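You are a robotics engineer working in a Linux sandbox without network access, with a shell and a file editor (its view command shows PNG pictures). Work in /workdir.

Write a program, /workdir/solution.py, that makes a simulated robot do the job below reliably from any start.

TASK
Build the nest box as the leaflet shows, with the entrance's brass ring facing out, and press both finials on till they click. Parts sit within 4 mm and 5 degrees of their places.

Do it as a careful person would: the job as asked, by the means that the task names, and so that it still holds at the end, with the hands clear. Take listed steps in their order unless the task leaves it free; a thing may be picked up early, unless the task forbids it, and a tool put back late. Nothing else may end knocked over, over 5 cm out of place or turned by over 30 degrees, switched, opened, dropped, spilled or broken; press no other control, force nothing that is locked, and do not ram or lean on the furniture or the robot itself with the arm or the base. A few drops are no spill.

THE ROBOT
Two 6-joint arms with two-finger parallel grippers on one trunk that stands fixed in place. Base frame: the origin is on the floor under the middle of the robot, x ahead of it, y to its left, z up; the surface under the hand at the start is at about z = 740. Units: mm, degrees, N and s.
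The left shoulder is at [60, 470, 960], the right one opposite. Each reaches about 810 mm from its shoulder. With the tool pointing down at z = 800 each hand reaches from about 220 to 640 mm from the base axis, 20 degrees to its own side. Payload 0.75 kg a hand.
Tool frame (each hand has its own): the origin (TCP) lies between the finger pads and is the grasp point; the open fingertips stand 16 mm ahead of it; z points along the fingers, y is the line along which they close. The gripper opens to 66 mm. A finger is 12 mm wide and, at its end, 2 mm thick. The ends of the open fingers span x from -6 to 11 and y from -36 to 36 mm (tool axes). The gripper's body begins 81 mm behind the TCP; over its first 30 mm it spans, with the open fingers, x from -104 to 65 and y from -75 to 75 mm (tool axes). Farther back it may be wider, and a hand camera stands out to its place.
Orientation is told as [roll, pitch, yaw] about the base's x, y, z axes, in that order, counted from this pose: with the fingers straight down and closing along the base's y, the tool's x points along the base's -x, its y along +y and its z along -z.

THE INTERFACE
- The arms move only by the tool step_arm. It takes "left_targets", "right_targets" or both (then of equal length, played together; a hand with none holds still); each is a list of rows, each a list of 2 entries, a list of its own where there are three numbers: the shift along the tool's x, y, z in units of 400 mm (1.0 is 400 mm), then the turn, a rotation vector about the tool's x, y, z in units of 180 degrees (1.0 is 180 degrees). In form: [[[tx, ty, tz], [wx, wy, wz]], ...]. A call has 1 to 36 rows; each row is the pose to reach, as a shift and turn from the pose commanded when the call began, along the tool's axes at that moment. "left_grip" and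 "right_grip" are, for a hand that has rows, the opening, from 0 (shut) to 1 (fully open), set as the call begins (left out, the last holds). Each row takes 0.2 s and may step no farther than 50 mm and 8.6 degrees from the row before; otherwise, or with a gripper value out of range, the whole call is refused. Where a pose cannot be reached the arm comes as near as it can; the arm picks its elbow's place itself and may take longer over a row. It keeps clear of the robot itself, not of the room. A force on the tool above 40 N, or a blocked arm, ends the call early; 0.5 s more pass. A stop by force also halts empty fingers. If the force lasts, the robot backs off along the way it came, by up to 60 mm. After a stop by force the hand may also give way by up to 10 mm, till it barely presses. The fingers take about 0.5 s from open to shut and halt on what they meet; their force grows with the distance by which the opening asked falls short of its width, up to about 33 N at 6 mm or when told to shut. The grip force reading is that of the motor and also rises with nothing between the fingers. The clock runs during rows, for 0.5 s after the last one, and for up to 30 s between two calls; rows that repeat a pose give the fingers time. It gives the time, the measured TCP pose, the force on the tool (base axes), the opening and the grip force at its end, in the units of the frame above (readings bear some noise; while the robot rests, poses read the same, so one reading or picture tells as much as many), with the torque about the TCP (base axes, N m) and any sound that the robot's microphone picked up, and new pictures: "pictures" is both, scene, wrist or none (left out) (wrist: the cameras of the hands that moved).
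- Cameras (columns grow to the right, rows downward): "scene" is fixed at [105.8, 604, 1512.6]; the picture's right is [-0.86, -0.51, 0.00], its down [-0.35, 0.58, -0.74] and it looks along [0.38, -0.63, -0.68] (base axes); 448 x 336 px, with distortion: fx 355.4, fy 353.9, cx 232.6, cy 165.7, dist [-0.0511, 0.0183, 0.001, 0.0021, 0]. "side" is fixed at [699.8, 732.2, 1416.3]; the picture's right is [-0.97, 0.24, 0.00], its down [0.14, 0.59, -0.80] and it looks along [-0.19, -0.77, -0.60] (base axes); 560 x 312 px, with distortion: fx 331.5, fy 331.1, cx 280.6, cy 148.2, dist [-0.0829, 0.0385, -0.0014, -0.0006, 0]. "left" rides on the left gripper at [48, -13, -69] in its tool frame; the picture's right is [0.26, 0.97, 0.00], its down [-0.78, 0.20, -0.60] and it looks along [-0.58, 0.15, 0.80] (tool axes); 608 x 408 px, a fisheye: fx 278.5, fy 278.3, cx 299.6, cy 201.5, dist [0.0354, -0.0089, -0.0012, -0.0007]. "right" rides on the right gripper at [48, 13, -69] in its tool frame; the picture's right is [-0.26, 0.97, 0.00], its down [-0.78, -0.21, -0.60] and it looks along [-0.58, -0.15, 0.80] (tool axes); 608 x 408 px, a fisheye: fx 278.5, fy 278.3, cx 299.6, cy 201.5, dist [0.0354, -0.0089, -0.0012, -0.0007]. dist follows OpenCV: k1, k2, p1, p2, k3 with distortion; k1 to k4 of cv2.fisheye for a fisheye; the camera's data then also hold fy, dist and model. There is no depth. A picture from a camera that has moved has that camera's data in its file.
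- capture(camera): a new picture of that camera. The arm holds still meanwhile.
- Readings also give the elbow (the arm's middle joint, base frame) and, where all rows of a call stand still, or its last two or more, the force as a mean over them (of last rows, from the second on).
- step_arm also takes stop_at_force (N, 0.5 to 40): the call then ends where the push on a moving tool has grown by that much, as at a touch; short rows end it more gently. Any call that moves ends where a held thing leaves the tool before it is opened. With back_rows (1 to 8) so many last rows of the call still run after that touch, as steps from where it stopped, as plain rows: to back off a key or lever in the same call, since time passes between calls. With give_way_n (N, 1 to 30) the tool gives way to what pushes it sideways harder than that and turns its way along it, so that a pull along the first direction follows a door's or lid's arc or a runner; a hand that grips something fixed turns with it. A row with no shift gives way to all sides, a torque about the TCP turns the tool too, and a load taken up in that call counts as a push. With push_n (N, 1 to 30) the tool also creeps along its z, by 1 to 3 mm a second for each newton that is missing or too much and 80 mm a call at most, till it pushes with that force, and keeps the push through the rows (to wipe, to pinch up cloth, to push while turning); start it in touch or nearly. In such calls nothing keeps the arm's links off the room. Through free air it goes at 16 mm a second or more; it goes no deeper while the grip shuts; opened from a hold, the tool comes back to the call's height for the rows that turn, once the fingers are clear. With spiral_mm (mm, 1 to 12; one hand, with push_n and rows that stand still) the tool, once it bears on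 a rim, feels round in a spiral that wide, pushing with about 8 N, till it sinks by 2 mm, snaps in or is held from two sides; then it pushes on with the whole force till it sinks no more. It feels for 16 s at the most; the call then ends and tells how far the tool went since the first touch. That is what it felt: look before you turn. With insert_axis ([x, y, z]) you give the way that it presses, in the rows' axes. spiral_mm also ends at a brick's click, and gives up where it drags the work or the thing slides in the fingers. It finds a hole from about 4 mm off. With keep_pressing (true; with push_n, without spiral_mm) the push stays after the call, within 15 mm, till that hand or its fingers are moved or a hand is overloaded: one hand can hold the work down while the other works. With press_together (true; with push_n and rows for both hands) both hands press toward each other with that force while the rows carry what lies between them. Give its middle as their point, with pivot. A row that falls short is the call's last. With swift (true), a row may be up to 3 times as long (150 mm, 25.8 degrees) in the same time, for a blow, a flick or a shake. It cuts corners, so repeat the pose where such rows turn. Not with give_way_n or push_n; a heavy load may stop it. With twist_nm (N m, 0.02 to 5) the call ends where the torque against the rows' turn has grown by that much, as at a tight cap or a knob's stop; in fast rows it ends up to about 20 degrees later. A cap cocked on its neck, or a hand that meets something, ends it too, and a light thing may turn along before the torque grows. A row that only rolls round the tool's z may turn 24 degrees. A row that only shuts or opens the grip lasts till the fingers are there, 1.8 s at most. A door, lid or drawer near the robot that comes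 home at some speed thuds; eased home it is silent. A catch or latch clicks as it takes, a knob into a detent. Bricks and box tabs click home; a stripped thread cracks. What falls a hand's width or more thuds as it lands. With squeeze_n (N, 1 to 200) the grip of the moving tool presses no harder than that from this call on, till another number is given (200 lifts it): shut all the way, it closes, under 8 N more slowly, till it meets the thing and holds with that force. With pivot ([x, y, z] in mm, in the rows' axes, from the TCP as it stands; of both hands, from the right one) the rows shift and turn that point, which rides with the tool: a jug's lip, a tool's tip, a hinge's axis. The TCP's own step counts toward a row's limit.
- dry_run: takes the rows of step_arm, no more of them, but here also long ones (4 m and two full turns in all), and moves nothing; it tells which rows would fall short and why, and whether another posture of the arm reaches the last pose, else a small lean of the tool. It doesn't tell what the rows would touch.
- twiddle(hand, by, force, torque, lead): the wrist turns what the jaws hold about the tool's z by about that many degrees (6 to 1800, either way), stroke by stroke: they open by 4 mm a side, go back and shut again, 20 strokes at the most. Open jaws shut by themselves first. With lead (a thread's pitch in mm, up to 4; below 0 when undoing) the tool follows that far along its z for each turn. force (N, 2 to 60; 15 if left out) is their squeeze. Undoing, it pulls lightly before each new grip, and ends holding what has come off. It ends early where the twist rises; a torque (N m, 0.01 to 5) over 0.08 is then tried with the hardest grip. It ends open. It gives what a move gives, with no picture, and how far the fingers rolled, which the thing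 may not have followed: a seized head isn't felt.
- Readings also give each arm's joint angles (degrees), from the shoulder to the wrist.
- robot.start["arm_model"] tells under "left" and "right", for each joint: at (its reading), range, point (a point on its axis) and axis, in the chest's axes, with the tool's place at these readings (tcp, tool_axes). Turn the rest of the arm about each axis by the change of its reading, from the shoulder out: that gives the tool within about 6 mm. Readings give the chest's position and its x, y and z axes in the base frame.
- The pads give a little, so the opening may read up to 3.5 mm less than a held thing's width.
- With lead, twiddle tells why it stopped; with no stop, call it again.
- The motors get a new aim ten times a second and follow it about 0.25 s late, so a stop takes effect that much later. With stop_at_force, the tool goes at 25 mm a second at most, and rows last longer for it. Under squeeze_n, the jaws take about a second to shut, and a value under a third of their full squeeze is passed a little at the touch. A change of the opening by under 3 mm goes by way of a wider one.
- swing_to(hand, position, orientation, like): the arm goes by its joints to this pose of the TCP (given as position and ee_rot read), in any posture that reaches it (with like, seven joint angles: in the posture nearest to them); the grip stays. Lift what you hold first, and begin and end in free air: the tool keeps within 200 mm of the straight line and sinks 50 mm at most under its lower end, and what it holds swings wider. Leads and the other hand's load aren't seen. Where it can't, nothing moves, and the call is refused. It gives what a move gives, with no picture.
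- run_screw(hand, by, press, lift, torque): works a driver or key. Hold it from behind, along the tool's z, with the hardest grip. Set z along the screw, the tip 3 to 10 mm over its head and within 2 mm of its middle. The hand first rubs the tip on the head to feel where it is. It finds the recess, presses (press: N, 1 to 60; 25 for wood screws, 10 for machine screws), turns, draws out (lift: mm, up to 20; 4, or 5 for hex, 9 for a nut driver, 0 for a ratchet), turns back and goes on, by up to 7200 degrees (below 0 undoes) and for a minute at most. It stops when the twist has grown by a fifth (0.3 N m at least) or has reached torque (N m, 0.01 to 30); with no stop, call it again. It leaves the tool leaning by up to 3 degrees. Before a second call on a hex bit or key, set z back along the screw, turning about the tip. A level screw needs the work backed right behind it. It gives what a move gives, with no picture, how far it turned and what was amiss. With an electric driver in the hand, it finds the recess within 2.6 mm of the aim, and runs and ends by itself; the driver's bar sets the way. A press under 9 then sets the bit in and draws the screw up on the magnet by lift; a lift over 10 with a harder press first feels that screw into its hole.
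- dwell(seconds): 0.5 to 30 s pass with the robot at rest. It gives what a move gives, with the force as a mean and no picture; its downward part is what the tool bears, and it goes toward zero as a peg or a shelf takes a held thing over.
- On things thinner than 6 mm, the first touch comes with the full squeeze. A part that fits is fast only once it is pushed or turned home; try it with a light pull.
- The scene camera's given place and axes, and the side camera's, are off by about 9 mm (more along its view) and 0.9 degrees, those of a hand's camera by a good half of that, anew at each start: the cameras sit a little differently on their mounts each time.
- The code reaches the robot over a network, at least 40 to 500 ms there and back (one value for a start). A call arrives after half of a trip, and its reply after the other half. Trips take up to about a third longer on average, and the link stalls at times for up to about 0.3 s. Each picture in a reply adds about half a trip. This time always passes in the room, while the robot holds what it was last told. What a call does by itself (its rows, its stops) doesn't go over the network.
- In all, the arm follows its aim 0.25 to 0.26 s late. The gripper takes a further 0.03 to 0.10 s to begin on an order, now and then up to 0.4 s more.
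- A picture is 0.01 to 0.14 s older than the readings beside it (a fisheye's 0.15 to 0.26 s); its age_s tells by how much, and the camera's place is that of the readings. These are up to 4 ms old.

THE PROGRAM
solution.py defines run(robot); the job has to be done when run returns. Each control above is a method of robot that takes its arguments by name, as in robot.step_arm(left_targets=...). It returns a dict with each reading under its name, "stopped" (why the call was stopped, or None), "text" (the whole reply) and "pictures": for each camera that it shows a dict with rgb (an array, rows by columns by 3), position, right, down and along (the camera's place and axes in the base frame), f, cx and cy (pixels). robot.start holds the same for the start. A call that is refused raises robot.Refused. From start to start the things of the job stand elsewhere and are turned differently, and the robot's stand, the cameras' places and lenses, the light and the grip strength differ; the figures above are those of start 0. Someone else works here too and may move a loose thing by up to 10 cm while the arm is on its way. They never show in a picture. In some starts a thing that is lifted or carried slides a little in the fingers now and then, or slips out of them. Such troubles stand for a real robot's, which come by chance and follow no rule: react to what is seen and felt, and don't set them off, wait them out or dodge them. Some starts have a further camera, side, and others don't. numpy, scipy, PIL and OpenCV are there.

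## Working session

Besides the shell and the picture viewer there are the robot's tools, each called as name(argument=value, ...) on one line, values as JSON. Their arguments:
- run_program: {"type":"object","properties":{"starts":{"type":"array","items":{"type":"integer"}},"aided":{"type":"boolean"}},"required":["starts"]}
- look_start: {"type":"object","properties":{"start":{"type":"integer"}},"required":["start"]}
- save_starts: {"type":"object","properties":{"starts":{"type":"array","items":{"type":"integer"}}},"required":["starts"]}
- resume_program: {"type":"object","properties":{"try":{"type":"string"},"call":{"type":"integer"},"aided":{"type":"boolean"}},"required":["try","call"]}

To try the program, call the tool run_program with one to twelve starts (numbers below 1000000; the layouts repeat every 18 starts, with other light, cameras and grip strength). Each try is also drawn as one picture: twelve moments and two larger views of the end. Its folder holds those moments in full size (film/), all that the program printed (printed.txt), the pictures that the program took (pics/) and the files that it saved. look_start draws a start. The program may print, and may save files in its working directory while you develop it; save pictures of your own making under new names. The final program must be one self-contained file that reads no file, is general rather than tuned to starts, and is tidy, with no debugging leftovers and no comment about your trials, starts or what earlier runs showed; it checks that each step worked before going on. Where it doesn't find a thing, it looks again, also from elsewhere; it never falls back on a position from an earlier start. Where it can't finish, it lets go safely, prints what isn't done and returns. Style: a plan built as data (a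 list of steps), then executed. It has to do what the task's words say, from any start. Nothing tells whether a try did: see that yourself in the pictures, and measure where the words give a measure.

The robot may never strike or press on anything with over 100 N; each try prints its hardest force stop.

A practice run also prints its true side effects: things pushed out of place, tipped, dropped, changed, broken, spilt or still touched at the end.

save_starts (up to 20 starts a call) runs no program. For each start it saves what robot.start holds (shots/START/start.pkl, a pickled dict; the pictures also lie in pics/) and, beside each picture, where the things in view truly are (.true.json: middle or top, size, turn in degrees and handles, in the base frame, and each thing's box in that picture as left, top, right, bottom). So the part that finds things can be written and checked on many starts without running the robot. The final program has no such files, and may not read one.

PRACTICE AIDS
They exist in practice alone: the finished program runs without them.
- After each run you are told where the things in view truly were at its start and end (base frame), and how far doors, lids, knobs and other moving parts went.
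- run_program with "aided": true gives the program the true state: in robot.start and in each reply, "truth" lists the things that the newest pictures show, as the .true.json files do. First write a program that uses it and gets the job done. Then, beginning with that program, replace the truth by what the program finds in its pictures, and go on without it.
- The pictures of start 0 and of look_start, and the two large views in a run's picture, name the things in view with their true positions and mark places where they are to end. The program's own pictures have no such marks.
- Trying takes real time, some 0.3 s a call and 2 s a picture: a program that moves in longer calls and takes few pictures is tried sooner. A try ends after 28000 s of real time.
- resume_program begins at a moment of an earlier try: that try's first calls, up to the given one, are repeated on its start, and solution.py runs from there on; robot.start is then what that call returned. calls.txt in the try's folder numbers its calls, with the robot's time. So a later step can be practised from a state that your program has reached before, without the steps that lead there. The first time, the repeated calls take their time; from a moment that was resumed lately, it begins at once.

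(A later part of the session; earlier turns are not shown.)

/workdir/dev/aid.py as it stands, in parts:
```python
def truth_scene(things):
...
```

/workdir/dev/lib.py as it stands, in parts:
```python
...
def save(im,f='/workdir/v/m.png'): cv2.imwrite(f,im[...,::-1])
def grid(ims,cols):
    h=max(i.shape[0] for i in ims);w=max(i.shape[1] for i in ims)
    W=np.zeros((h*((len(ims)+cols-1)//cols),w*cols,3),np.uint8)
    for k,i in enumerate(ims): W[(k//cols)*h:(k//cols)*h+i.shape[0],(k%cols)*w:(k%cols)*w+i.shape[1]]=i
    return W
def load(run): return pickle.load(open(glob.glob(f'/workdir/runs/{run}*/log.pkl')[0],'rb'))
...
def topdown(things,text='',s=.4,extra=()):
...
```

```bash
cd /workdir; cat src/f_paths.py src/g_drive.py
```

```text
# ---------------------------------------------------------------- free paths

BEAM = Shape().box((-200, -650, 700), (175, 650, 830), edges=False).finish(40)


def gap_between(a, A, b, B, within):
    if norm(apply(A, a.middle) - apply(B, b.middle)) > a.radius + b.radius + within:
        return within
    T = inv(B) @ A
    corners = apply(T, a.corners)
    if (corners.min(0) > b.high + within).any() or (corners.max(0) < b.low - within).any():
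        return within
    return min(b.gap(apply(T, a.skin), within), a.gap(apply(inv(T), b.skin), within))


class Room:
    """What one arm has to keep clear of; load lists what rides with its tool."""

    def __init__(self, world, arm, ignore=(), with_other=True):
        self.arm = arm
        bodies = [body for body in world.bodies if body not in ignore]
        self.things = [(body.shape, body.pose(), 0.0) for body in bodies if body.carrier() is not arm]
        self.things.append((BEAM, np.eye(4), 10.0))
        self.load = [(body.shape, inv(arm.tool()) @ body.pose()) for body in bodies if body.carrier() is arm]
        if with_other:
            other = world.other(arm)
            self.things += [(s, T, 25.0) for s, T in other.hand(other.tool(), other.width) + other.links(other.q)]

    def gap(self, movers, within=30.0, enough=-1e9):
        middles = np.array([apply(T, shape.middle) for shape, T, _ in self.things])
        radii = np.array([shape.radius + extra for shape, _, extra in self.things])
        for shape, T in movers:
            within = min(within, (shape.corners @ T[2, :3]).min() + T[2, 3] - TABLE)
            for i in np.nonzero(norm(middles - apply(T, shape.middle)) < radii + shape.radius + within)[0]:
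                thing, place, extra = self.things[i]
                within = min(within, gap_between(shape, T, thing, place, max(0.0, within + extra)) - extra)
                if within < enough:
                    return within
        return within

    def gap_at(self, q, width, within=30.0, enough=-1e9):
        T = self.arm.tool(q)
        movers = [(shape, T @ local) for shape, local in self.load] + self.arm.hand(T, width) + self.arm.links(q)
        return self.gap(movers, within, enough)

    def passable(self, a, b, width, ends):
        """Whether the straight way in joint space is free; less room is asked for near the tight ends."""
        length, gone = max(1.0, travel_length(b - a)), 0.0
        while gone < length:
            q = a + (b - a) * gone / length
            needed = min([18.0] + [gap - 3 + 0.12 * travel_length(q - end) for end, gap in ends])
            gap = self.gap_at(q, width, 60.0, needed)
            if gap < needed:
                return False
            gone += max(8.0, gap - needed + 8)
        return True

    def route(self, start, goal, width):
        """Joint angles to pass through on a free way to goal."""
        arm, random = self.arm, np.random.default_rng(0)
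        ends = [(q, self.gap_at(q, width)) for q in (start, goal)]
        trees = [[[start]], [[goal]]]
        if self.passable(start, goal, width, ends):
            return [goal]
        for attempt in range(260):
            mine, theirs = trees[attempt % 2], trees[1 - attempt % 2]
            branch = mine[0 if attempt < 8 else random.integers(len(mine))]
            if attempt < 8:
                q = arm.solve(shifted(arm.tool(branch[-1]), UP * (50 + 45 * (attempt // 2))))
            else:
                q = branch[-1] + random.uniform(0, 0.7) * (theirs[0][0] - branch[-1]) * random.integers(2)
                q = np.clip(q + random.normal([0, -12, 0, 0, 0, 0], [8, 12, 12, 12, 15, 12]), LOWEST, HIGHEST)
            if q is None or not self.passable(branch[-1], q, width, ends):
                continue
            mine.append(branch + [q])
            for other in sorted(theirs, key=lambda way: travel_length(np.diff([q] + way[::-1], axis=0)).sum())[:3]:
                if self.passable(q, other[-1], width, ends):
                    way = mine[-1] + other[::-1]
                    return (way[::-1] if attempt % 2 else way)[1:]
        raise Trouble('no free way for the %s arm' % arm.name)


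def travel_length(change):
    """About how far the hand's outermost point goes with this change of the joints."""
    return norm(change * LEVER) * 1.2


def vantage(world, arm, points, distance, cost=None, shun=()):
    """Joint angles from which the arm's camera sees the points well. cost rates the direction of view."""
    points = np.atleast_2d(points)
    centre, eye = points.mean(0), arm.mount()[:3, 3]
    straight = math.degrees(math.atan2(*(centre - arm.shoulder)[1::-1]))
    ray = unit([-0.36, 0.1 * -arm.side, 1.0])
    options = []
    for heading, tilt, roll, far in itertools.product(range(-80, 81, 20), range(-15, 76, 15), (0, 150, -150, 75, -75),
                                                      (1.0, 1.3, 1.7, 2.3)):
        R = aim((0, 0, 0), straight + heading, tilt, roll)[:3, :3]
        q = arm.solve(pose(centre - R @ (eye + ray * distance * far), R), 3)
        if q is not None and all(R @ ray @ old < 0.94 for old in shun):
            price = 30 * (far - 1) + travel_length(q - arm.q) / 60 + (cost(R @ ray) if cost else 0)
            options.append((price, q))
    room, best = Room(world, arm), (math.inf, None)
    for price, q in sorted(options, key=lambda option: option[0])[:300]:
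        if price > best[0]:
            break
        if room.gap_at(q, OPEN, 25.0, 24.0) > 24:
            C = arm.camera(q)
            local = apply(inv(C), points)
            hidden = np.zeros(len(points), bool)
            for shape, back, margin in world.screens(arm, C):
                hidden |= shape.hides(back[:3, 3], apply(back, local), margin)
            best = min(best, (price + 120 * hidden.mean(), q), key=lambda option: option[0])
    return best[1]


# ---------------------------------------------------------------- driving the arms

FRICTION = np.array([0.16, 1.1, 0.33, 0.25, 0.25, 0.2])
TURN_BACK = np.array([0.07, 0.25, 0.18, 0.25, 0.25, 0.25])
STIFFNESS = np.array([12.0, 12.0, 14.0, 3.0, 4.0, 2.0])


def miss_of(T, goal):
    return np.concatenate([goal[:3, 3] - T[:3, 3], turn_of(goal[:3, :3] @ T[:3, :3].T)])


def gauge_for(goal, points, axis, across, along, angle):
    """Rows that measure a miss of the tool at these points, in units of what is allowed across and along axis."""
    ways = np.vstack([unit(circle((0, 0, 0), axis, 1, 4)[:2]) / across, axis / along])
    rows = [np.hstack([ways, np.radians(np.cross(p - goal[:3, 3], ways))]) for p in np.atleast_2d(points)]
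    return np.vstack(rows + [np.eye(6)[3:] / angle])


class Driver:
    """Moves the arms. Each joint trails its command by its friction, so the command leads by that much."""

    def __init__(self, robot):
        self.robot, self.world = robot, World(robot.start)
        self.reply = robot.start
        for arm in self.world.arms:
            arm.command, arm.heading = arm.q.copy(), np.zeros(6)

    def call(self, name, **arguments):
        self.reply = getattr(self.robot, name)(**arguments)
        self.world.read(self.reply)
        return self.reply

    def send(self, arm, commands, width=None, rest=0, **extra):
        """Plays joint commands as rows; tells whether they all ran."""
        rows, before = [], arm.command
        for q in commands:
            step = inv(arm.chain(before)[2]) @ arm.chain(q)[2]
            count = int(max(norm(step[:3, 3]) / 42, norm(turn_of(step)) / 7.5, np.abs(q - before).max() / 12)) + 1
            rows += list(np.linspace(before, q, count + 1)[1:])
            before = q
        rows += [before] * rest
        for part in np.array_split(rows, 1 + (len(rows) - 1) // 36):
            back = inv(arm.chain(arm.command)[2])
            targets = [twist_of(back @ arm.chain(q)[2]) for q in part]
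            arguments = {arm.name + '_targets': [[(t[:3] / 400).tolist(), (t[3:] / 180).tolist()] for t in targets]}
            if width is not None:
                arguments[arm.name + '_grip'] = min(1.0, width / OPEN)
            reply = self.call('step_arm', **arguments, **extra)
            arm.command = part[-1]
            if reply['stopped'] or any('out of reach' in key for key in reply):
                arm.command, arm.heading = arm.q.copy(), np.zeros(6)
                return False
        return True

    def follow(self, arm, path, width=None, rest=0, touching=False, **extra):
        """Takes the joints through the angles in path."""
        commands, before, start = [], arm.q, arm.q
        lead, moved = arm.command - arm.q, np.zeros(6, bool)
        for q in path:
            going = np.abs(q - before) > 0.02
            fresh = going & (np.sign(q - before) != arm.heading)
            arm.heading = np.where(going, np.sign(q - before), arm.heading)
            lead = np.where(fresh | (np.abs(q - start) > 3), arm.heading * FRICTION, lead)
            commands.append(q + lead)
            before, moved = q, moved | going
        if not self.send(arm, commands, width, rest, **extra):
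            return False
        if not touching:
            trust = moved * np.where(np.abs(arm.q - start) > 3, 0.8, 0.4)
            arm.command = arm.command + trust * (arm.q + arm.heading * FRICTION - arm.command)
        return True

    def travel(self, arm, goal, width=None, ignore=()):
        """Goes to the joint angles goal through free air."""
        wide = arm.width if width is None else max(width, arm.width)
        way = [arm.q] + Room(self.world, arm, ignore).route(arm.q, goal, wide)
        path = []
        for a, b in zip(way, way[1:]):
            count = 2 + int(max(travel_length(b - a) / 38, np.abs(b - a).max() / 7))
            part = np.arange(1, count + 1) / count
            path += list(a + (b - a) * (part - 0.6 * np.sin(2 * math.pi * part) / (2 * math.pi))[:, None])
        if not self.follow(arm, path, width, rest=1):
            raise Trouble('the %s arm was stopped on its way' % arm.name)

    def line(self, arm, goal, step):
        start = arm.tool()
        count = 1 + int(max(norm(goal[:3, 3] - start[:3, 3]) / step, norm(turn_of(inv(start) @ goal)) * 3 / step))
        path = [arm.solve(blend(start, goal, i / count), -4) for i in range(1, count + 1)]
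        if any(q is None for q in path):
            raise Trouble('the %s arm cannot reach' % arm.name)
        return path

    def glide(self, arm, goal, step=12.0, **how):
        """Takes the tool straight to the pose goal."""
        return self.follow(arm, self.line(arm, goal, step), **how)

    def steer(self, arm, goal, gauge):
        """One small step toward goal. A joint that turns back stops less surely, so few are made to."""
        T = arm.tool()
        miss, J = gauge @ miss_of(T, goal), gauge @ arm.rates(arm.q, T[:3, 3])
        best = (math.inf, None)
        for used in itertools.product((0, 1), repeat=6):
            K = J * used
            step = np.linalg.solve(K.T @ K + 0.05 * np.eye(6), K.T @ miss)
            back = step * arm.heading < 0
            noise = np.where(back, TURN_BACK, 0.05) * norm(K.T)
            price = ((miss - K @ step) ** 2).sum() + (noise ** 2).sum() + 3 * back[1]
            best = min(best, (price, step), key=lambda option: option[0])
        if np.abs(best[1]).max() < 0.03:
            best = (0, 0.7 * np.linalg.lstsq(J, miss, rcond=None)[0])
        self.follow(arm, [arm.q + best[1].clip(-4, 4)])

    def settle(self, arm, goal, gauge, tries=8):
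        for _ in range(tries):
            if np.abs(gauge @ miss_of(arm.tool(), goal)).max() < 1:
                return True
            self.steer(arm, goal, gauge)
        return np.abs(gauge @ miss_of(arm.tool(), goal)).max() < 1

    def push(self, arm, force, point, rest=1):
        """Commands the joints so far past where they are that the tool presses with this force at point."""
        torque = np.degrees(arm.rates(arm.q, point)[:3].T @ force) / 1000
        arm.heading = np.where(np.abs(torque) > 0.1 * STIFFNESS, np.sign(torque), 0)
        goal = arm.q + arm.heading * FRICTION + torque / STIFFNESS
        return self.send(arm, np.linspace(arm.command, goal, 3)[1:], rest=rest)

    def relax(self, arm):
        arm.heading = np.zeros(6)
        self.send(arm, [arm.q])

    def grip(self, arm, width, **extra):
        self.send(arm, [], width, rest=3, **extra)

    def look(self, arm):
        shot = Shot(self.robot.capture(camera=arm.name)['pictures'][arm.name])
        self.world.see(arm, shot)
        return shot
```

```bash
cd /workdir; cat src/h_grips.py src/i_skills.py
```

```text
# ---------------------------------------------------------------- grips and places

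X, Y = np.eye(3)[:2]
PAD = np.array([3.0, 0.0, 8.0])


class Grip:
    """The tool's pose in a part's frame. A loose grip will only do to bring the part nearer."""

    def __init__(self, T, width, price, loose):
        self.T, self.width, self.price, self.loose = T, width, price, loose
        self.open = min(OPEN, width + 16)


def pinches(point, closing, ahead, tilts, width, price=0.0, loose=False):
    grips = []
    for tilt, y in itertools.product(tilts, (closing, -closing)):
        z = turn(closing * tilt) @ ahead
        T = pose(point, np.array([np.cross(y, z), y, z]).T) @ pose(-PAD)
        grips.append(Grip(T, width, price + (tilt / 40) ** 2, loose))
    return grips


def around(point, tilts, width, **how):
    return [g for yaw in range(0, 360, 15) for g in pinches(point, rz(yaw) @ Y, -UP, tilts, width, **how)]


TILTS = (0, 12, -12, 24, -24, 36, -36, 48, -48, 60, -60, 72, -72)
WALL_GRIPS = [g for x, z in itertools.product((0, 16, -16), (119, 127))
              for g in pinches((x, 0, z), Y, -UP, TILTS, 8, abs(x) / 20 + (z - 119) / 8)]
GRIPS = {
    'post': [g for closing in (X, Y) for g in pinches((0, 0, 106), closing, -UP, TILTS, 28)],
    'wall': WALL_GRIPS, 'entrance': WALL_GRIPS,
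    'gable': pinches((0, 0, 42), Y, -UP, TILTS, 24) + around((0, 0, 84), (20, 40, 60), 7.7, price=3, loose=True),
    'roof': [g for end, z in itertools.product((1, -1), (25, 55, 85))
             for g in pinches((-79 * end, 0, z), Y, end * X, TILTS, 10, abs(z - 55) / 60)],
    'ridge': [g for x in (0, 25, -25, 65, -65)
              for g in pinches((x, 0, 14), Y, -UP, TILTS, 46, (x / 25) ** 2, loose=abs(x) > 30)],
    'finial': around((0, 0, 13), (0, 15, 30, 45, 60), 22),
    'perch': pinches((-19, 0, 3), Y, -UP, TILTS, 13.2),
    'floor': [g for quarter, y in itertools.product(range(0, 360, 90), (PITCH, -PITCH))
              for g in pinches(rz(quarter) @ [72, y, 18], rz(quarter) @ X, -UP, (0, 12, -12), 16)],
}
HALF_TURN = [np.eye(4), pose(R=rz(180))]
SAME = {
    'post': [np.eye(4)], 'entrance': [np.eye(4)], 'wall': HALF_TURN, 'gable': HALF_TURN, 'ridge': HALF_TURN,
    'roof': HALF_TURN + [pose((0, 0, 110), rx(180)) @ T for T in HALF_TURN],
    'finial': [pose(R=rz(a)) for a in range(0, 360, 15)], 'perch': [pose(R=rx(a)) for a in range(0, 360, 15)],
}


class Place:
    """Where a part sits in the floor board's frame: it goes in along axis by depth, and meets its mates at points."""

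    def __init__(self, kind, T, axis, depth, points):
        self.kind, self.T, self.axis, self.depth = kind, T, unit(axis), depth
        self.points = apply(T, points)

    def at(self, out):
        return shifted(self.T, -self.axis * out)


def post_place(x, y):
    return Place('post', pose((x * PITCH, y * PITCH, 18), rz(math.degrees(math.atan2(y, x)) + 135)), -UP, 16,
                 [(0, 0, -16)])


def wall_place(kind, yaw):
    return Place(kind, pose(R=rz(yaw)) @ pose((0, -PITCH, 18)), -UP, 140, [(46, 0, 0), (-46, 0, 0)])


def gable_place(x):
    return Place('gable', pose((x * PITCH, 0, 158), rz(90)), -UP, 12, [(PITCH, 0, 0), (-PITCH, 0, 0)])


def roof_place(y):
    out, up = unit([0, y, 1]), unit([0, -y, 1])
    T = pose([0, y * 53.9, 190.1] + 5 * out - 55 * up, np.array([np.cross(out, up), out, up]).T)
    return Place('roof', T, -out, 15, [(PITCH, -5, 55), (-PITCH, -5, 55)])


def finial_place(x):
    return Place('finial', pose((x * PITCH, 0, 251)), -UP, 10, [(0, 0, 0)])


PERCH_PLACE = Place('perch', pose((-60, 0, 78)), X, 16, [(16, 0, 0)])
RIDGE_PLACE = Place('ridge', pose((0, 0, 229)), -UP, 32, [(PITCH, 0, 0), (-PITCH, 0, 0)])
REACH_BACK, LIFT, STAND_OFF = 50.0, 40.0, 16.0


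def backed(T):
    """Where the hand waits before it takes the grip T, and where it goes after letting go."""
    T = np.array(T)
    way = unit(0.6 * UP - T[..., :3, 2])
    T[..., :3, 3] += REACH_BACK * way
    return T


def hand_fits(room, poses, width, least):
    """Whether the open hand and its arm are free at each of these poses."""
    for T in poses:
        q = room.arm.solve(T)
        if q is None or room.gap(room.arm.hand(T, width)[:2], least + 1, least) < least:
            return False
        if room.gap(room.arm.hand(T, width)[2:] + room.arm.links(q), 9.0, 8.0) < 8:
            return False
    return True


def options_for(world, part, ends, loose=False, arms=None):
    """Ways to take part to one of the ends (each a list of poses that it passes through), cheapest first."""
    found, ends = [], np.array(ends)
    grips = [grip for grip in GRIPS[part.kind] if loose or not grip.loose]
    tools = np.array([grip.T for grip in grips])
    at = part.pose() @ tools
    for arm in arms or world.arms:
        taking = arm.strain(np.array([at, backed(at), shifted(at, UP * LIFT)])).max(0) + [g.price for g in grips]
        able = np.nonzero(np.isfinite(taking))[0]
        there = ends[:, :, None] @ tools[able]
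        price = arm.strain(np.concatenate([there, backed(there[:, -1:])], 1)).max(1) + taking[able]
        found += [(price[e, g], arm, grips[able[g]], e) for e, g in zip(*np.nonzero(np.isfinite(price)))]
    return sorted(found, key=lambda option: option[0])


def first_free(world, part, ends, options, shun=()):
    """The first of the options in which the hand is free both where it takes the part and where it leaves it."""
    rooms = {arm: Room(world, arm, [part], with_other=False) for arm in world.arms}
    takes = {}
    for option in options[:1500]:
        _, arm, grip, end = option
        if (arm, grip) not in takes:
            T = part.pose() @ grip.T
            takes[arm, grip] = grip not in shun and hand_fits(rooms[arm], [T, blend(T, backed(T), 0.5), backed(T)],
                                                              grip.open, 0.8)
        if takes[arm, grip]:
            poses = [T @ grip.T for T in ends[end][::-1]]
            if hand_fits(rooms[arm], poses + [backed(poses[0])], grip.width + 8, 0.8):
                return option
    return None


def ends_of(floor, place):
    return [[floor @ place.at(out) @ same for out in (place.depth + STAND_OFF, place.depth / 2, 0)]
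            for same in SAME[place.kind]]


# ---------------------------------------------------------------- handling

SLIP = np.array([1.5, 0.3, 1.5, 0.8, 2.0, 0.8])


class Builder(Driver):

    @property
    def floor(self):
        return self.world.of_kind('floor')[0]

    def park(self, arm):
        goal = arm.solve(aim((300, -330 * arm.side, 1090), 25 * arm.side, 15))
        if travel_length(goal - arm.q) > 60:
            self.travel(arm, goal)

    def hold_look(self, arm, slip=1.0):
        """Measures anew how the part lies between the fingers."""
        part = arm.held
        self.world.loosen(part, SLIP * slip, inv(part.local) @ pose(PAD))
        self.look(arm)

    def take(self, arm, part, grip):
        world = self.world
        self.park(world.other(arm))
        self.travel(arm, arm.solve(backed(part.pose() @ grip.T), -2), grip.open)
        self.look(arm)
        goal = part.pose() @ grip.T
        gauge = gauge_for(goal, apply(goal, PAD), UP, 1.2, 1.2, 1.5)
        self.glide(arm, blend(goal, backed(goal), 0.35))
        self.steer(arm, blend(goal, backed(goal), 0.15), gauge)
        self.steer(arm, goal, gauge)
        self.settle(arm, goal, gauge, 4)
        note('at grip', miss_of(arm.tool(), goal))
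        self.grip(arm, 0)
        note('width', arm.width, self.reply[arm.name + '_finger_force'])
        off = twist_of(inv(grip.T) @ inv(part.pose()) @ arm.tool()) * [1, 0, 1, 0, 1, 0]
        local = inv(grip.T @ nudge(off))
        world.put(part, local, [1.2, 0.6, 1.2, 1, 1.5, 1], arm, inv(local) @ pose(PAD))
        arm.held, arm.grip = part, grip

    def lift(self, arm):
        self.glide(arm, shifted(arm.tool(), UP * LIFT), 7)
        self.hold_look(arm)
        note('lifted', arm.width, arm.held.fit, twist_of(arm.held.local @ arm.grip.T))

    def observe(self, arm, points, distance=170, cost=None):
        q = vantage(self.world, arm, points, distance, cost)
        if q is not None:
            self.travel(arm, q, OPEN)
            self.look(arm)
        return q is not None

    def insert(self, arm, place, same):
        world, part = self.world, arm.held

        def goal(out):
            return self.floor.pose() @ place.at(out) @ same @ inv(part.local)

        def state():
            m = twist_of(inv(self.floor.pose() @ place.T) @ part.pose() @ inv(same))
            return m

        self.travel(arm, arm.solve(goal(place.depth + STAND_OFF), -2))
        self.hold_look(arm)
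        note('carried', part.fit, twist_of(part.local @ arm.grip.T))
        axis = self.floor.pose()[:3, :3] @ place.axis
        mouth = apply(self.floor.pose(), place.points) - axis * place.depth
        self.observe(world.other(arm), mouth - axis * 8, cost=lambda v: 40 * abs(v @ axis))
        note('observed', part.fit, twist_of(part.local @ arm.grip.T))
        gauge = gauge_for(goal(place.depth), mouth, axis, 0.6, 2.0, 1.0)
        for out in (11, 7, 4, 2.5):
            self.steer(arm, goal(place.depth + out), gauge)
            note('  near', out, miss_of(arm.tool(), goal(place.depth + out)), np.abs(gauge @ miss_of(arm.tool(), goal(place.depth + out))).max())
        self.settle(arm, goal(place.depth + 2), gauge)
        note('  mouth', gauge @ miss_of(arm.tool(), goal(place.depth + 2)), arm.force)
        self.look(world.other(arm))
        out = place.depth + 2
        while out > 0:
            step = min(out + 0.5, 3.5 if place.depth - out < 12 else 20)
            path = [arm.q + arm.solve_all(goal(o)) - arm.solve_all(goal(out)) for o in np.linspace(out, out - step, 2 + int(step / 6))[1:]]
            before = arm.tool()
            self.follow(arm, path, touching=True)
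            out -= step
            left = miss_of(arm.tool(), goal(0))[:3] @ axis
            note('  in', round(out, 1), round(left, 1), state(), arm.force)
            if left - out > 4:
                break
        for force in (5, 10):
            self.push(arm, axis * force, apply(self.floor.pose(), place.points.mean(0)))
            note('  push', force, state(), arm.force, arm.width)
        self.relax(arm)
        self.hold_look(arm)
        self.look(world.other(arm))
        note('  seated', state())
        return abs(miss_of(arm.tool(), goal(0))[:3] @ axis) < 3

    def release(self, arm, holder, width):
        part = arm.held
        self.world.hand_over(part, holder)
        arm.held = None
        self.grip(arm, width)
        self.glide(arm, backed(arm.tool()), 9)
        self.world.loosen(part, [1, 1, 1, 1, 1, 1])
        self.look(arm)

    def fit(self, place):
        world = self.world
        ends = ends_of(self.floor.pose(), place)
        choices = []
        for part in world.of_kind(place.kind):
            if not part.placed:
                option = first_free(world, part, ends, options_for(world, part, ends))
                if option:
                    choices.append((option[0], part, *option[1:]))
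        if not choices:
            raise Trouble('no grip for the ' + place.kind)
        price, part, arm, grip, end = min(choices, key=lambda choice: choice[0])
        note('FIT', place.kind, round(price, 1), arm.name, part.middle(), 'z', (part.pose() @ grip.T)[:3, 2], grip.T[:3, 3])
        self.take(arm, part, grip)
        self.lift(arm)
        if not self.insert(arm, place, SAME[place.kind][end]):
            raise Trouble('not seated')
        self.release(arm, self.floor, grip.width + 9)
        part.placed = True
        note('DONE', part.fit, twist_of(inv(place.T) @ part.local @ inv(SAME[place.kind][end])))

    def drag(self, goal):
        world, floor = self.world, self.floor
        start = floor.pose()
        ends = [[start, blend(start, goal, 0.5), goal]]
        price, arm, grip, _ = first_free(world, floor, ends, options_for(world, floor, ends))
        grip.open = 24
        note('DRAG', arm.name, grip.T[:3, 3])
        self.take(arm, floor, grip)
        world.hand_over(floor, None)
        self.glide(arm, shifted(goal @ grip.T, UP * 2), 6, touching=True)
        note('dragged', miss_of(arm.tool(), goal @ grip.T), arm.force, arm.width)
        self.relax(arm)
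        there = arm.tool() @ inv(grip.T)
        world.put(floor, pose((*there[:2, 3], TABLE), rz(yaw_of(there))), ON_TABLE * [2, 2, 1, 1, 1, 8], None, pose(grip.T[:3, 3]))
        arm.held = None
        self.grip(arm, 23)
        self.glide(arm, backed(arm.tool()), 9)
        self.look(arm)
        note('floor', floor.fit, twist_of(floor.pose()), twist_of(goal))
```

```bash
cd /workdir/dev; for f in lib.py aid.py dbg.py mk.sh fake.py e4.py t1.py t2.py mont.py; do echo "#### $f"; cat $f; done; cat ../layouts.txt | head -40
```

```text
#### lib.py
import os
os.environ.setdefault('OMP_NUM_THREADS','1'); os.environ.setdefault('OPENBLAS_NUM_THREADS','1')
import glob, pickle, json, time, sys, types
_m=types.ModuleType('sol'); sys.modules['sol']=_m
for _f in sorted(glob.glob('/workdir/src/[a-y]_*.py')): exec(compile(open(_f).read(),_f,'exec'),_m.__dict__)
globals().update({k:v for k,v in _m.__dict__.items() if not k.startswith('__')})
np.set_printoptions(suppress=True,linewidth=200,precision=2)
exec(open('/workdir/dev/aid.py').read())
def start_truth(s):
    seen={}
    for f in glob.glob(f'/workdir/shots/{s%18}/pics/*.true.json'):
        for t in json.load(open(f))['things']: seen[(t['name'],tuple(t['centre']))]=t
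    return [seen[k] for k in sorted(seen)]
def save(im,f='/workdir/v/m.png'): cv2.imwrite(f,im[...,::-1])
def grid(ims,cols):
    h=max(i.shape[0] for i in ims);w=max(i.shape[1] for i in ims)
    W=np.zeros((h*((len(ims)+cols-1)//cols),w*cols,3),np.uint8)
    for k,i in enumerate(ims): W[(k//cols)*h:(k//cols)*h+i.shape[0],(k%cols)*w:(k%cols)*w+i.shape[1]]=i
    return W
def load(run): return pickle.load(open(glob.glob(f'/workdir/runs/{run}*/log.pkl')[0],'rb'))
COL=dict(floor=(230,160,70),post=(120,70,30),wall=(220,200,120),entrance=(255,220,0),gable=(240,220,170),roof=(0,160,160),ridge=(255,255,255),finial=(255,0,0),perch=(150,70,30))
def topdown(things,text='',s=.4,extra=()):
    im=np.full((int(660*s),int(1250*s),3),(70,100,90),np.uint8)
    px=lambda P:np.c_[(625-P[:,1])*s,(830-P[:,0])*s].round().astype(np.int32)
    for y in (470,-470): cv2.circle(im,tuple(px(np.array([[60,y]]))[0].tolist()),int(590*s),(100,130,160),1)
    for k,T in sorted(things,key=lambda t:'rack' not in t[0]):
        cv2.fillConvexPoly(im,cv2.convexHull(px(apply(T,SHAPES[k].corners))),COL.get(k,(170,150,110)))
    for P in extra: cv2.polylines(im,[cv2.convexHull(px(P))],True,(255,0,255),1)
    cv2.putText(im,text,(4,16),0,.5,(255,255,0),1); im[-1]=0; im[:,-1]=0
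    return im
#### aid.py
def truth_scene(things):
    out=[];posts=[];walls=[];roofs=[]
    for t in things:
        n=t['name'];c=np.array(t['centre'],float);y=t['yaw']
        if 'floor' in n: out.append(['floor',pose(c-[0,0,9],rz(y))])
        elif 'post' in n: out.append(['post',pose(c-[0,0,68],rz(y))]);posts.append(c)
        elif 'wall' in n: out.append(['entrance' if 'entr' in n else 'wall',pose(c-[0,0,69],rz(y))]);walls.append(c)
        elif 'gable' in n: out.append(['gable',pose([c[0],c[1],740],rz(y))])
        elif 'roof' in n: out.append(['roof',pose(c-[0,0,55],rz(y))]);roofs.append(c)
        elif 'ridge' in n: out.append(['ridge',pose([c[0],c[1],740],rz(y))])
        elif 'finial' in n: out.append(['finial',pose([c[0],c[1],740])])
        elif 'perch' in n: out.append(['perch',pose([c[0],c[1],746.6],rz(y+90))@pose([9,0,0])])
    if len(posts)==4: out.append(['post rack',pose([*np.mean(posts,0)[:2],740])])
    if len(walls)==4: out.append(['wall rack',pose([*np.mean(walls,0)[:2],740])])
    if len(roofs)==2: out.append(['roof rack',pose([*np.mean(roofs,0)[:2],740],rz(-3))])
    return out
def seed(world,things):
    for k,T in truth_scene(things):
        d=np.array([.7,.7,.3,.5,.5,1]) if k in('post','wall','entrance','roof','perch') else ON_TABLE*.7
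        world.add(k,T,d)
def overlay(world,arm,shot,z=1.5,text=''):
    im=cv2.resize(shot.rgb,None,fx=z,fy=z,interpolation=cv2.INTER_CUBIC)
    for b,t in world.traces(arm,shot,[0,1]+world.bodies,0.016).items():
        col=(0,255,255) if not isinstance(b,Body) else (0,255,0) if b.fit>=.5 else (255,0,255)
        for u,v in t.pixels: cv2.circle(im,(int((u+.5)*z*4-2),int((v+.5)*z*4-2)),3,col,-1,cv2.LINE_AA,2)
    cv2.putText(im,text,(4,16),0,.5,(255,255,0),1)
    return im
#### dbg.py
import pickle, time, os
np.set_printoptions(suppress=True,linewidth=200,precision=1)
class Tap:
    def __init__(s,robot): s.r=robot; s.start=robot.start; s.Refused=robot.Refused; s.log=[('start',{},robot.start)]
    def __getattr__(s,n):
        def f(**kw):
            r=getattr(s.r,n)(**kw); s.log.append((n,kw,r))
            odd=[k for k in r if not k.startswith(('left_','right_','chest','left joints','right joints')) and k not in('time','text','stopped','pictures','truth','taken')]
            if r.get('stopped') or odd: print('  !',len(s.log)-1,r.get('stopped'),{k:r[k] for k in odd})
            return r
        return f
def snap(d,arm,name,z=1.5):
    s=d.look(arm); n=len(d.robot.log)-1
    cv2.imwrite(f'o{n:03d}_{name}.png',overlay(d.world,arm,s,z,f'{n} {name}')[...,::-1])
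    print('  see',n,name,' '.join(f'{b.kind[:2]}{b.fit*100:.0f}' for b in d.world.bodies if b.seen))
    return s
def keep(d,name):
    w=d.world; st=dict(cov=w.cov,arms=[{k:v for k,v in a.__dict__.items() if k!='held'} for a in w.arms],
        bodies=[(b.kind,b.local,None if b.holder is None else b.holder.name if isinstance(b.holder,Arm) else w.bodies.index(b.holder),b.placed) for b in w.bodies])
    pickle.dump(st,open(name+'.pkl','wb')); print('KEPT',name,'call',len(d.robot.log)-1,'time',d.reply['time'])
def restore(d,f):
    st=pickle.load(open(f,'rb')); w=d.world
    for a,s in zip(w.arms,st['arms']): a.__dict__.update(s)
    for k,l,h,p in st['bodies']: w.add(k,l,np.zeros(6)).placed=p
    for b,(k,l,h,p) in zip(w.bodies,st['bodies']):
        b.holder=None if h is None else w.arms[h=='right'] if isinstance(h,str) else w.bodies[h]
        if isinstance(h,str): b.holder.held=b
    w.cov=st['cov']; w.read(d.robot.start)
def note(*a): print(len(TAP.log)-1,*[round(x,2) if isinstance(x,float) else x for x in a])
class Dev(Builder):
    def look(d,arm):
        s=Builder.look(d,arm); n=len(d.robot.log)-1
        cv2.imwrite(f'o{n:04d}.jpg',overlay(d.world,arm,s,1.5,f'{n} {arm.name}')[...,::-1])
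        bad=[f'{b.kind}:{b.fit*100:.0f}/{b.seen}' for b in d.world.bodies if b.seen>25 and b.fit<.55]
        if bad: print('   poor',n,*bad)
        return s
def run(robot):
    global TAP
    TAP=Tap(robot); t0=time.time(); d=Dev(TAP)
    try: experiment(d)
    finally:
        keep(d,'last'); pickle.dump(TAP.log,open('log.pkl','wb')); print('real',round(time.time()-t0),'cpu',round(time.process_time()))
def begin(d,k):
    w=d.world; L,R=w.arms
    seed(w,pickle.load(open('/workdir/dev/truths.pkl','rb'))[k%18])
    f=d.floor; f.local=pose(f.local[:3,3],rz((yaw_of(f.local)+45)%90-45))
    for a in w.arms: w.see(a,Shot(d.robot.start['pictures'][a.name]))
    for a in w.arms:
        d.park(w.other(a))
        for T in (aim((430,-150*a.side,1020),40*a.side,15),aim((450,-200*a.side,1020),40*a.side,25,150)):
            d.travel(a,a.solve(T)); d.look(a)
PLACES=[post_place(1,-1),post_place(1,1),post_place(-1,-1),post_place(-1,1),wall_place('wall',90),wall_place('wall',0),wall_place('wall',180),wall_place('entrance',-90),PERCH_PLACE,gable_place(1),gable_place(-1),roof_place(1),roof_place(-1),RIDGE_PLACE,finial_place(1),finial_place(-1)]
#### mk.sh
#!/bin/bash
# mk.sh experiment.py : build a development solution
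cd /workdir/dev; cat ../src/[a-y]_*.py aid.py dbg.py "$@" > ../solution.py; python -m py_compile ../solution.py
#### fake.py
from lib import *
import lib
class Fake:
    """kinematics only; pictures are blank"""
    class Refused(Exception): pass
    def __init__(s,k):
        s.start=pickle.load(open(f'/workdir/shots/{k}/start.pkl','rb')); s.w=World(s.start); s.t=0
        s.cmd={a.name:a.read_pose(s.start) for a in s.w.arms}; s.width={a.name:66. for a in s.w.arms}
    def reply(s):
        from scipy.spatial.transform import Rotation as Rot
        r=dict(time=s.t,stopped=None,text='',pictures={})
        for a in s.w.arms:
            T=s.cmd[a.name]; q=a.solve_plain(T); n=a.name
            r.update({n+'_position':T[:3,3].tolist(),n+'_ee_rot':Rot.from_matrix(T[:3,:3]@DOWN).as_euler('xyz',degrees=True).tolist(),n+'_joint angles':np.insert(q,2,0).tolist(),n+'_gripper_width':s.width[n],n+'_force':[0,0,0],n+'_finger_force':0})
        return r
    def step_arm(s,**kw):
        for n in s.cmd:
            if n+'_targets' in kw:
                B=s.cmd[n]; assert 1<=len(kw[n+'_targets'])<=36
                for t,w in kw[n+'_targets']:
                    T=B@pose(np.array(t)*400,turn(np.array(w)*180)); d=twist_of(inv(s.cmd[n])@T); assert norm(d[:3])<50 and norm(d[3:])<8.6; s.cmd[n]=T; s.t+=.2
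                if n+'_grip' in kw: s.width[n]=kw[n+'_grip']*66
        s.t+=.8; return s.reply()
    def capture(s,camera):
        p=dict(s.start['pictures'][camera]); p['rgb']=p['rgb']*0; return dict(pictures={camera:p})
if __name__=='__main__':
    os.makedirs('/tmp/fk',exist_ok=True); os.chdir('/tmp/fk')
    g={}; exec(compile(open('/workdir/solution.py').read(),'solution.py','exec'),g); g['FRICTION']*=0; g['STIFFNESS']*=1e4; g['World'].see=lambda *a,**k:[]
    g['run'](Fake(int(sys.argv[1])))
#### e4.py
def experiment(d):
    begin(d,15); d.drag(pose((415,60,740)))
    keep(d,'k0')
    for i,p in enumerate(PLACES):
        d.fit(p); keep(d,f'k{i+1}')
#### t1.py
from lib import *
L=load('003'); w=World(L[0][2]); seed(w,start_truth(1)); ims=[]
for i,(n,kw,r) in enumerate(L):
    if 'left_position' in r: w.read(r)
    for a in w.arms:
        p=(r.get('pictures') or {}).get(a.name)
        if p is None: continue
        s=Shot(p); T0=a.camera(); t=time.time(); good=w.see(a,s); d=twist_of(inv(T0)@a.camera())
        print(i,a.name,round(time.time()-t,2),d,' '.join(f'{b.kind[:2]}{b.fit*100:.0f}' for b in w.bodies if b.seen),[g for g in good if g in(0,1)])
        ims.append(overlay(w,a,s,1.5,str(i)))
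for a in w.arms: print(a.error)
save(grid([ims[k] for k in (0,1,4,6,24,28)],2))
#### t2.py
from lib import *
L=load(sys.argv[1]); w=World(L[0][2]); a=w.arms[sys.argv[2]=='right']; h=a.name
cmd=pose(a.read_pose(L[0][2])[:3,3],DOWN); qc0=a.q; q0=a.q
for i,(n,kw,r) in enumerate(L):
    if n=='step_arm' and h+'_targets' in kw:
        t,v=kw[h+'_targets'][-1]; cmd=cmd@pose(np.array(t)*400,turn(np.array(v)*180)); a.read(r); qc=a.solve_plain(cmd)
        if int(sys.argv[3])<=i<int(sys.argv[4]): print(i,len(kw[h+'_targets']),' '.join('%5.2f'%np.clip(x,-9.99,9.99) for x in qc-qc0),'|',' '.join('%5.2f'%np.clip(x,-9.99,9.99) for x in a.q-q0),'|',' '.join('%5.2f'%x for x in qc-a.q))
        qc0,q0=qc,a.q
#### mont.py
import sys
from PIL import Image, ImageDraw
def mont(files, out, cols=3, scale=1.0, crop=None):
    ims=[Image.open(f).convert('RGB') for f in files]
    if crop: ims=[i.crop(crop) for i in ims]
    w=int(max(i.width for i in ims)*scale); h=int(max(i.height for i in ims)*scale)
    W=Image.new('RGB',(w*cols,h*((len(ims)+cols-1)//cols)))
    for k,(i,f) in enumerate(zip(ims,files)):
        i=i.resize((int(i.width*scale),int(i.height*scale)),Image.LANCZOS)
        ImageDraw.Draw(i).text((3,3),f.split('/')[-1],fill=(255,255,0))
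        W.paste(i,((k%cols)*w,(k//cols)*h))
    W.save(out)
if __name__=='__main__':
    mont(sys.argv[4:],sys.argv[1],int(sys.argv[2]),float(sys.argv[3]))
== 0 ['side', 'scene', 'right', 'left']
   entrance wall  [510, 255, 817] 0 0 [95.0, 8.0, 139.0] 
   grooved post   [427, 165, 828] -90 0 [28.0, 28.0, 168.0] 
   grooved post   [493, 165, 828] 90 0 [28.0, 28.0, 168.0] 
   grooved post   [558, 165, 828] 0 0 [28.0, 28.0, 168.0] 
   grooved post   [622, 165, 828] -90 0 [28.0, 28.0, 168.0] 
   mortised floor [560, 15, 749] -86 0 [160.0, 160.0, 18.0] 
   pine gable     [545, -169, 791] -86 0 [140.0, 24.0, 103.0] 
   pine gable     [624, -224, 791] -83 0 [140.0, 24.0, 103.0] 
   plain wall     [510, 305, 817] 0 0 [95.0, 8.0, 139.0] 
   plain wall     [510, 355, 817] 0 0 [95.0, 8.0, 139.0] 
   plain wall     [510, 405, 817] 0 0 [95.0, 8.0, 139.0] 
   red finial     [677, -300, 756] -51 0 [24.0, 23.0, 33.0] 
   teal roof boar [540, -385, 803] -3 90 [110.0, 176.0, 10.0] 
   teal roof boar [540, -335, 803] -3 90 [110.0, 176.0, 10.0] 
   walnut perch   [410, -64, 746] -82 90 [14.0, 14.0, 50.0] 
   white ridge ba [405, -160, 751] -171 0 [176.0, 46.0, 22.0] 
== 1 ['side', 'scene', 'right', 'left']
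   entrance wall  [410, 355, 817] 0 0 [95.0, 8.0, 139.0] 
   grooved post   [327, 265, 828] -90 0 [28.0, 28.0, 168.0] 
   grooved post   [393, 265, 828] 90 0 [28.0, 28.0, 168.0] 
   grooved post   [458, 265, 828] 0 0 [28.0, 28.0, 168.0] 
   grooved post   [522, 265, 828] -90 0 [28.0, 28.0, 168.0] 
   mortised floor [530, 131, 749] -89 0 [160.0, 160.0, 18.0] 
   pine gable     [471, -113, 791] -89 0 [140.0, 24.0, 103.0] 
   pine gable     [564, -104, 791] -66 0 [140.0, 24.0, 103.0] 
   plain wall     [410, 405, 817] 0 0 [95.0, 8.0, 139.0] 
   plain wall     [410, 455, 817] 0 0 [95.0, 8.0, 139.0] 
   plain wall     [410, 505, 817] 0 0 [95.0, 8.0, 139.0] 
   red finial     [290, 27, 756] 86 0 [24.0, 23.0, 33.0] 
   teal roof boar [440, -285, 803] -3 90 [110.0, 176.0, 10.0] 
   teal roof boar [440, -235, 803] -3 90 [110.0, 176.0, 10.0] 
   walnut perch   [296, -31, 746] -122 90 [14.0, 14.0, 50.0] 
   white ridge ba [361, 106, 751] 98 0 [176.0, 46.0, 22.0] 
== 2 ['side', 'scene', 'right', 'left']
   entrance wall  [460, 305, 817] 0 0 [95.0, 8.0, 139.0] 
   grooved post   [377, 215, 828] -90 0 [28.0, 28.0, 168.0] 
   grooved post   [443, 215, 828] 90 0 [28.0, 28.0, 168.0] 
   grooved post   [508, 215, 828] 0 0 [28.0, 28.0, 168.0] 
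   grooved post   [572, 215, 828] -90 0 [28.0, 28.0, 168.0] 
```

View /workdir/start0/pics/000_scene.png

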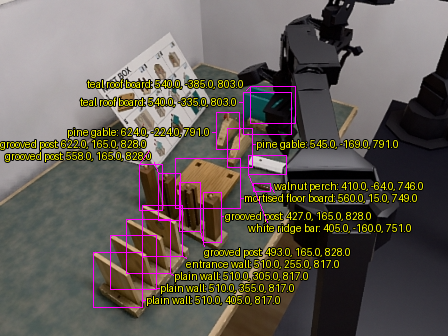

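```bash
cd /workdir/dev; sed -i "s/if k!='held'/if k not in('held','grip')/" dbg.py; ./mk.sh e4.py; time python fake.py 15 2>&1 | grep -E "FIT|DRAG|Trouble|Error|real|line" | head -40; python - <<'E'
from lib import *
T=pickle.load(open('truths.pkl','rb'))
save(grid([topdown(truth_scene(T[k]),str(k)) for k in range(18)],3))
E
```

```text
11 DRAG left [-72.  53.  26.]
23 FIT post 1.8 left [377. 215. 828.] z [-0.   0.4 -0.9] [  6.    0.  112.1]
54 FIT post 0.3 left [443. 215. 828.] z [-0.2  0.  -1. ] [  0.   -4.6 113.2]
85 FIT post 0.3 left [508. 215. 828.] z [ 0.2  0.  -1. ] [  1.3   0.  114.4]
117 FIT post 0.4 left [572. 215. 828.] z [ 0.2  0.  -1. ] [  0.    1.3 114.4]
148 FIT wall 3.7 left [460.  455.  817.5] z [-0.4  0.  -0.9] [  6.    0.  125.1]
185 FIT wall 8.1 left [460.  405.  817.5] z [-0.6  0.  -0.8] [ -8.9   0.  123.7]
225 FIT wall 0.2 left [460.  355.  817.5] z [-0.2  0.  -1. ] [  4.6   0.  126.2]
265 FIT entrance 0.3 left [460.  305.  817.5] z [ 0.2  0.  -1. ] [  1.3   0.  127.4]
real 24 cpu 25
  File "/workdir/dev/fake.py", line 29, in <module>
  File "solution.py", line 1384, in run
  File "solution.py", line 1401, in experiment
  File "solution.py", line 1286, in fit
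    raise Trouble('no grip for the ' + place.kind)
Trouble: no grip for the perch
real	0m25.163s
user	0m24.370s
sys	0m0.868s
```

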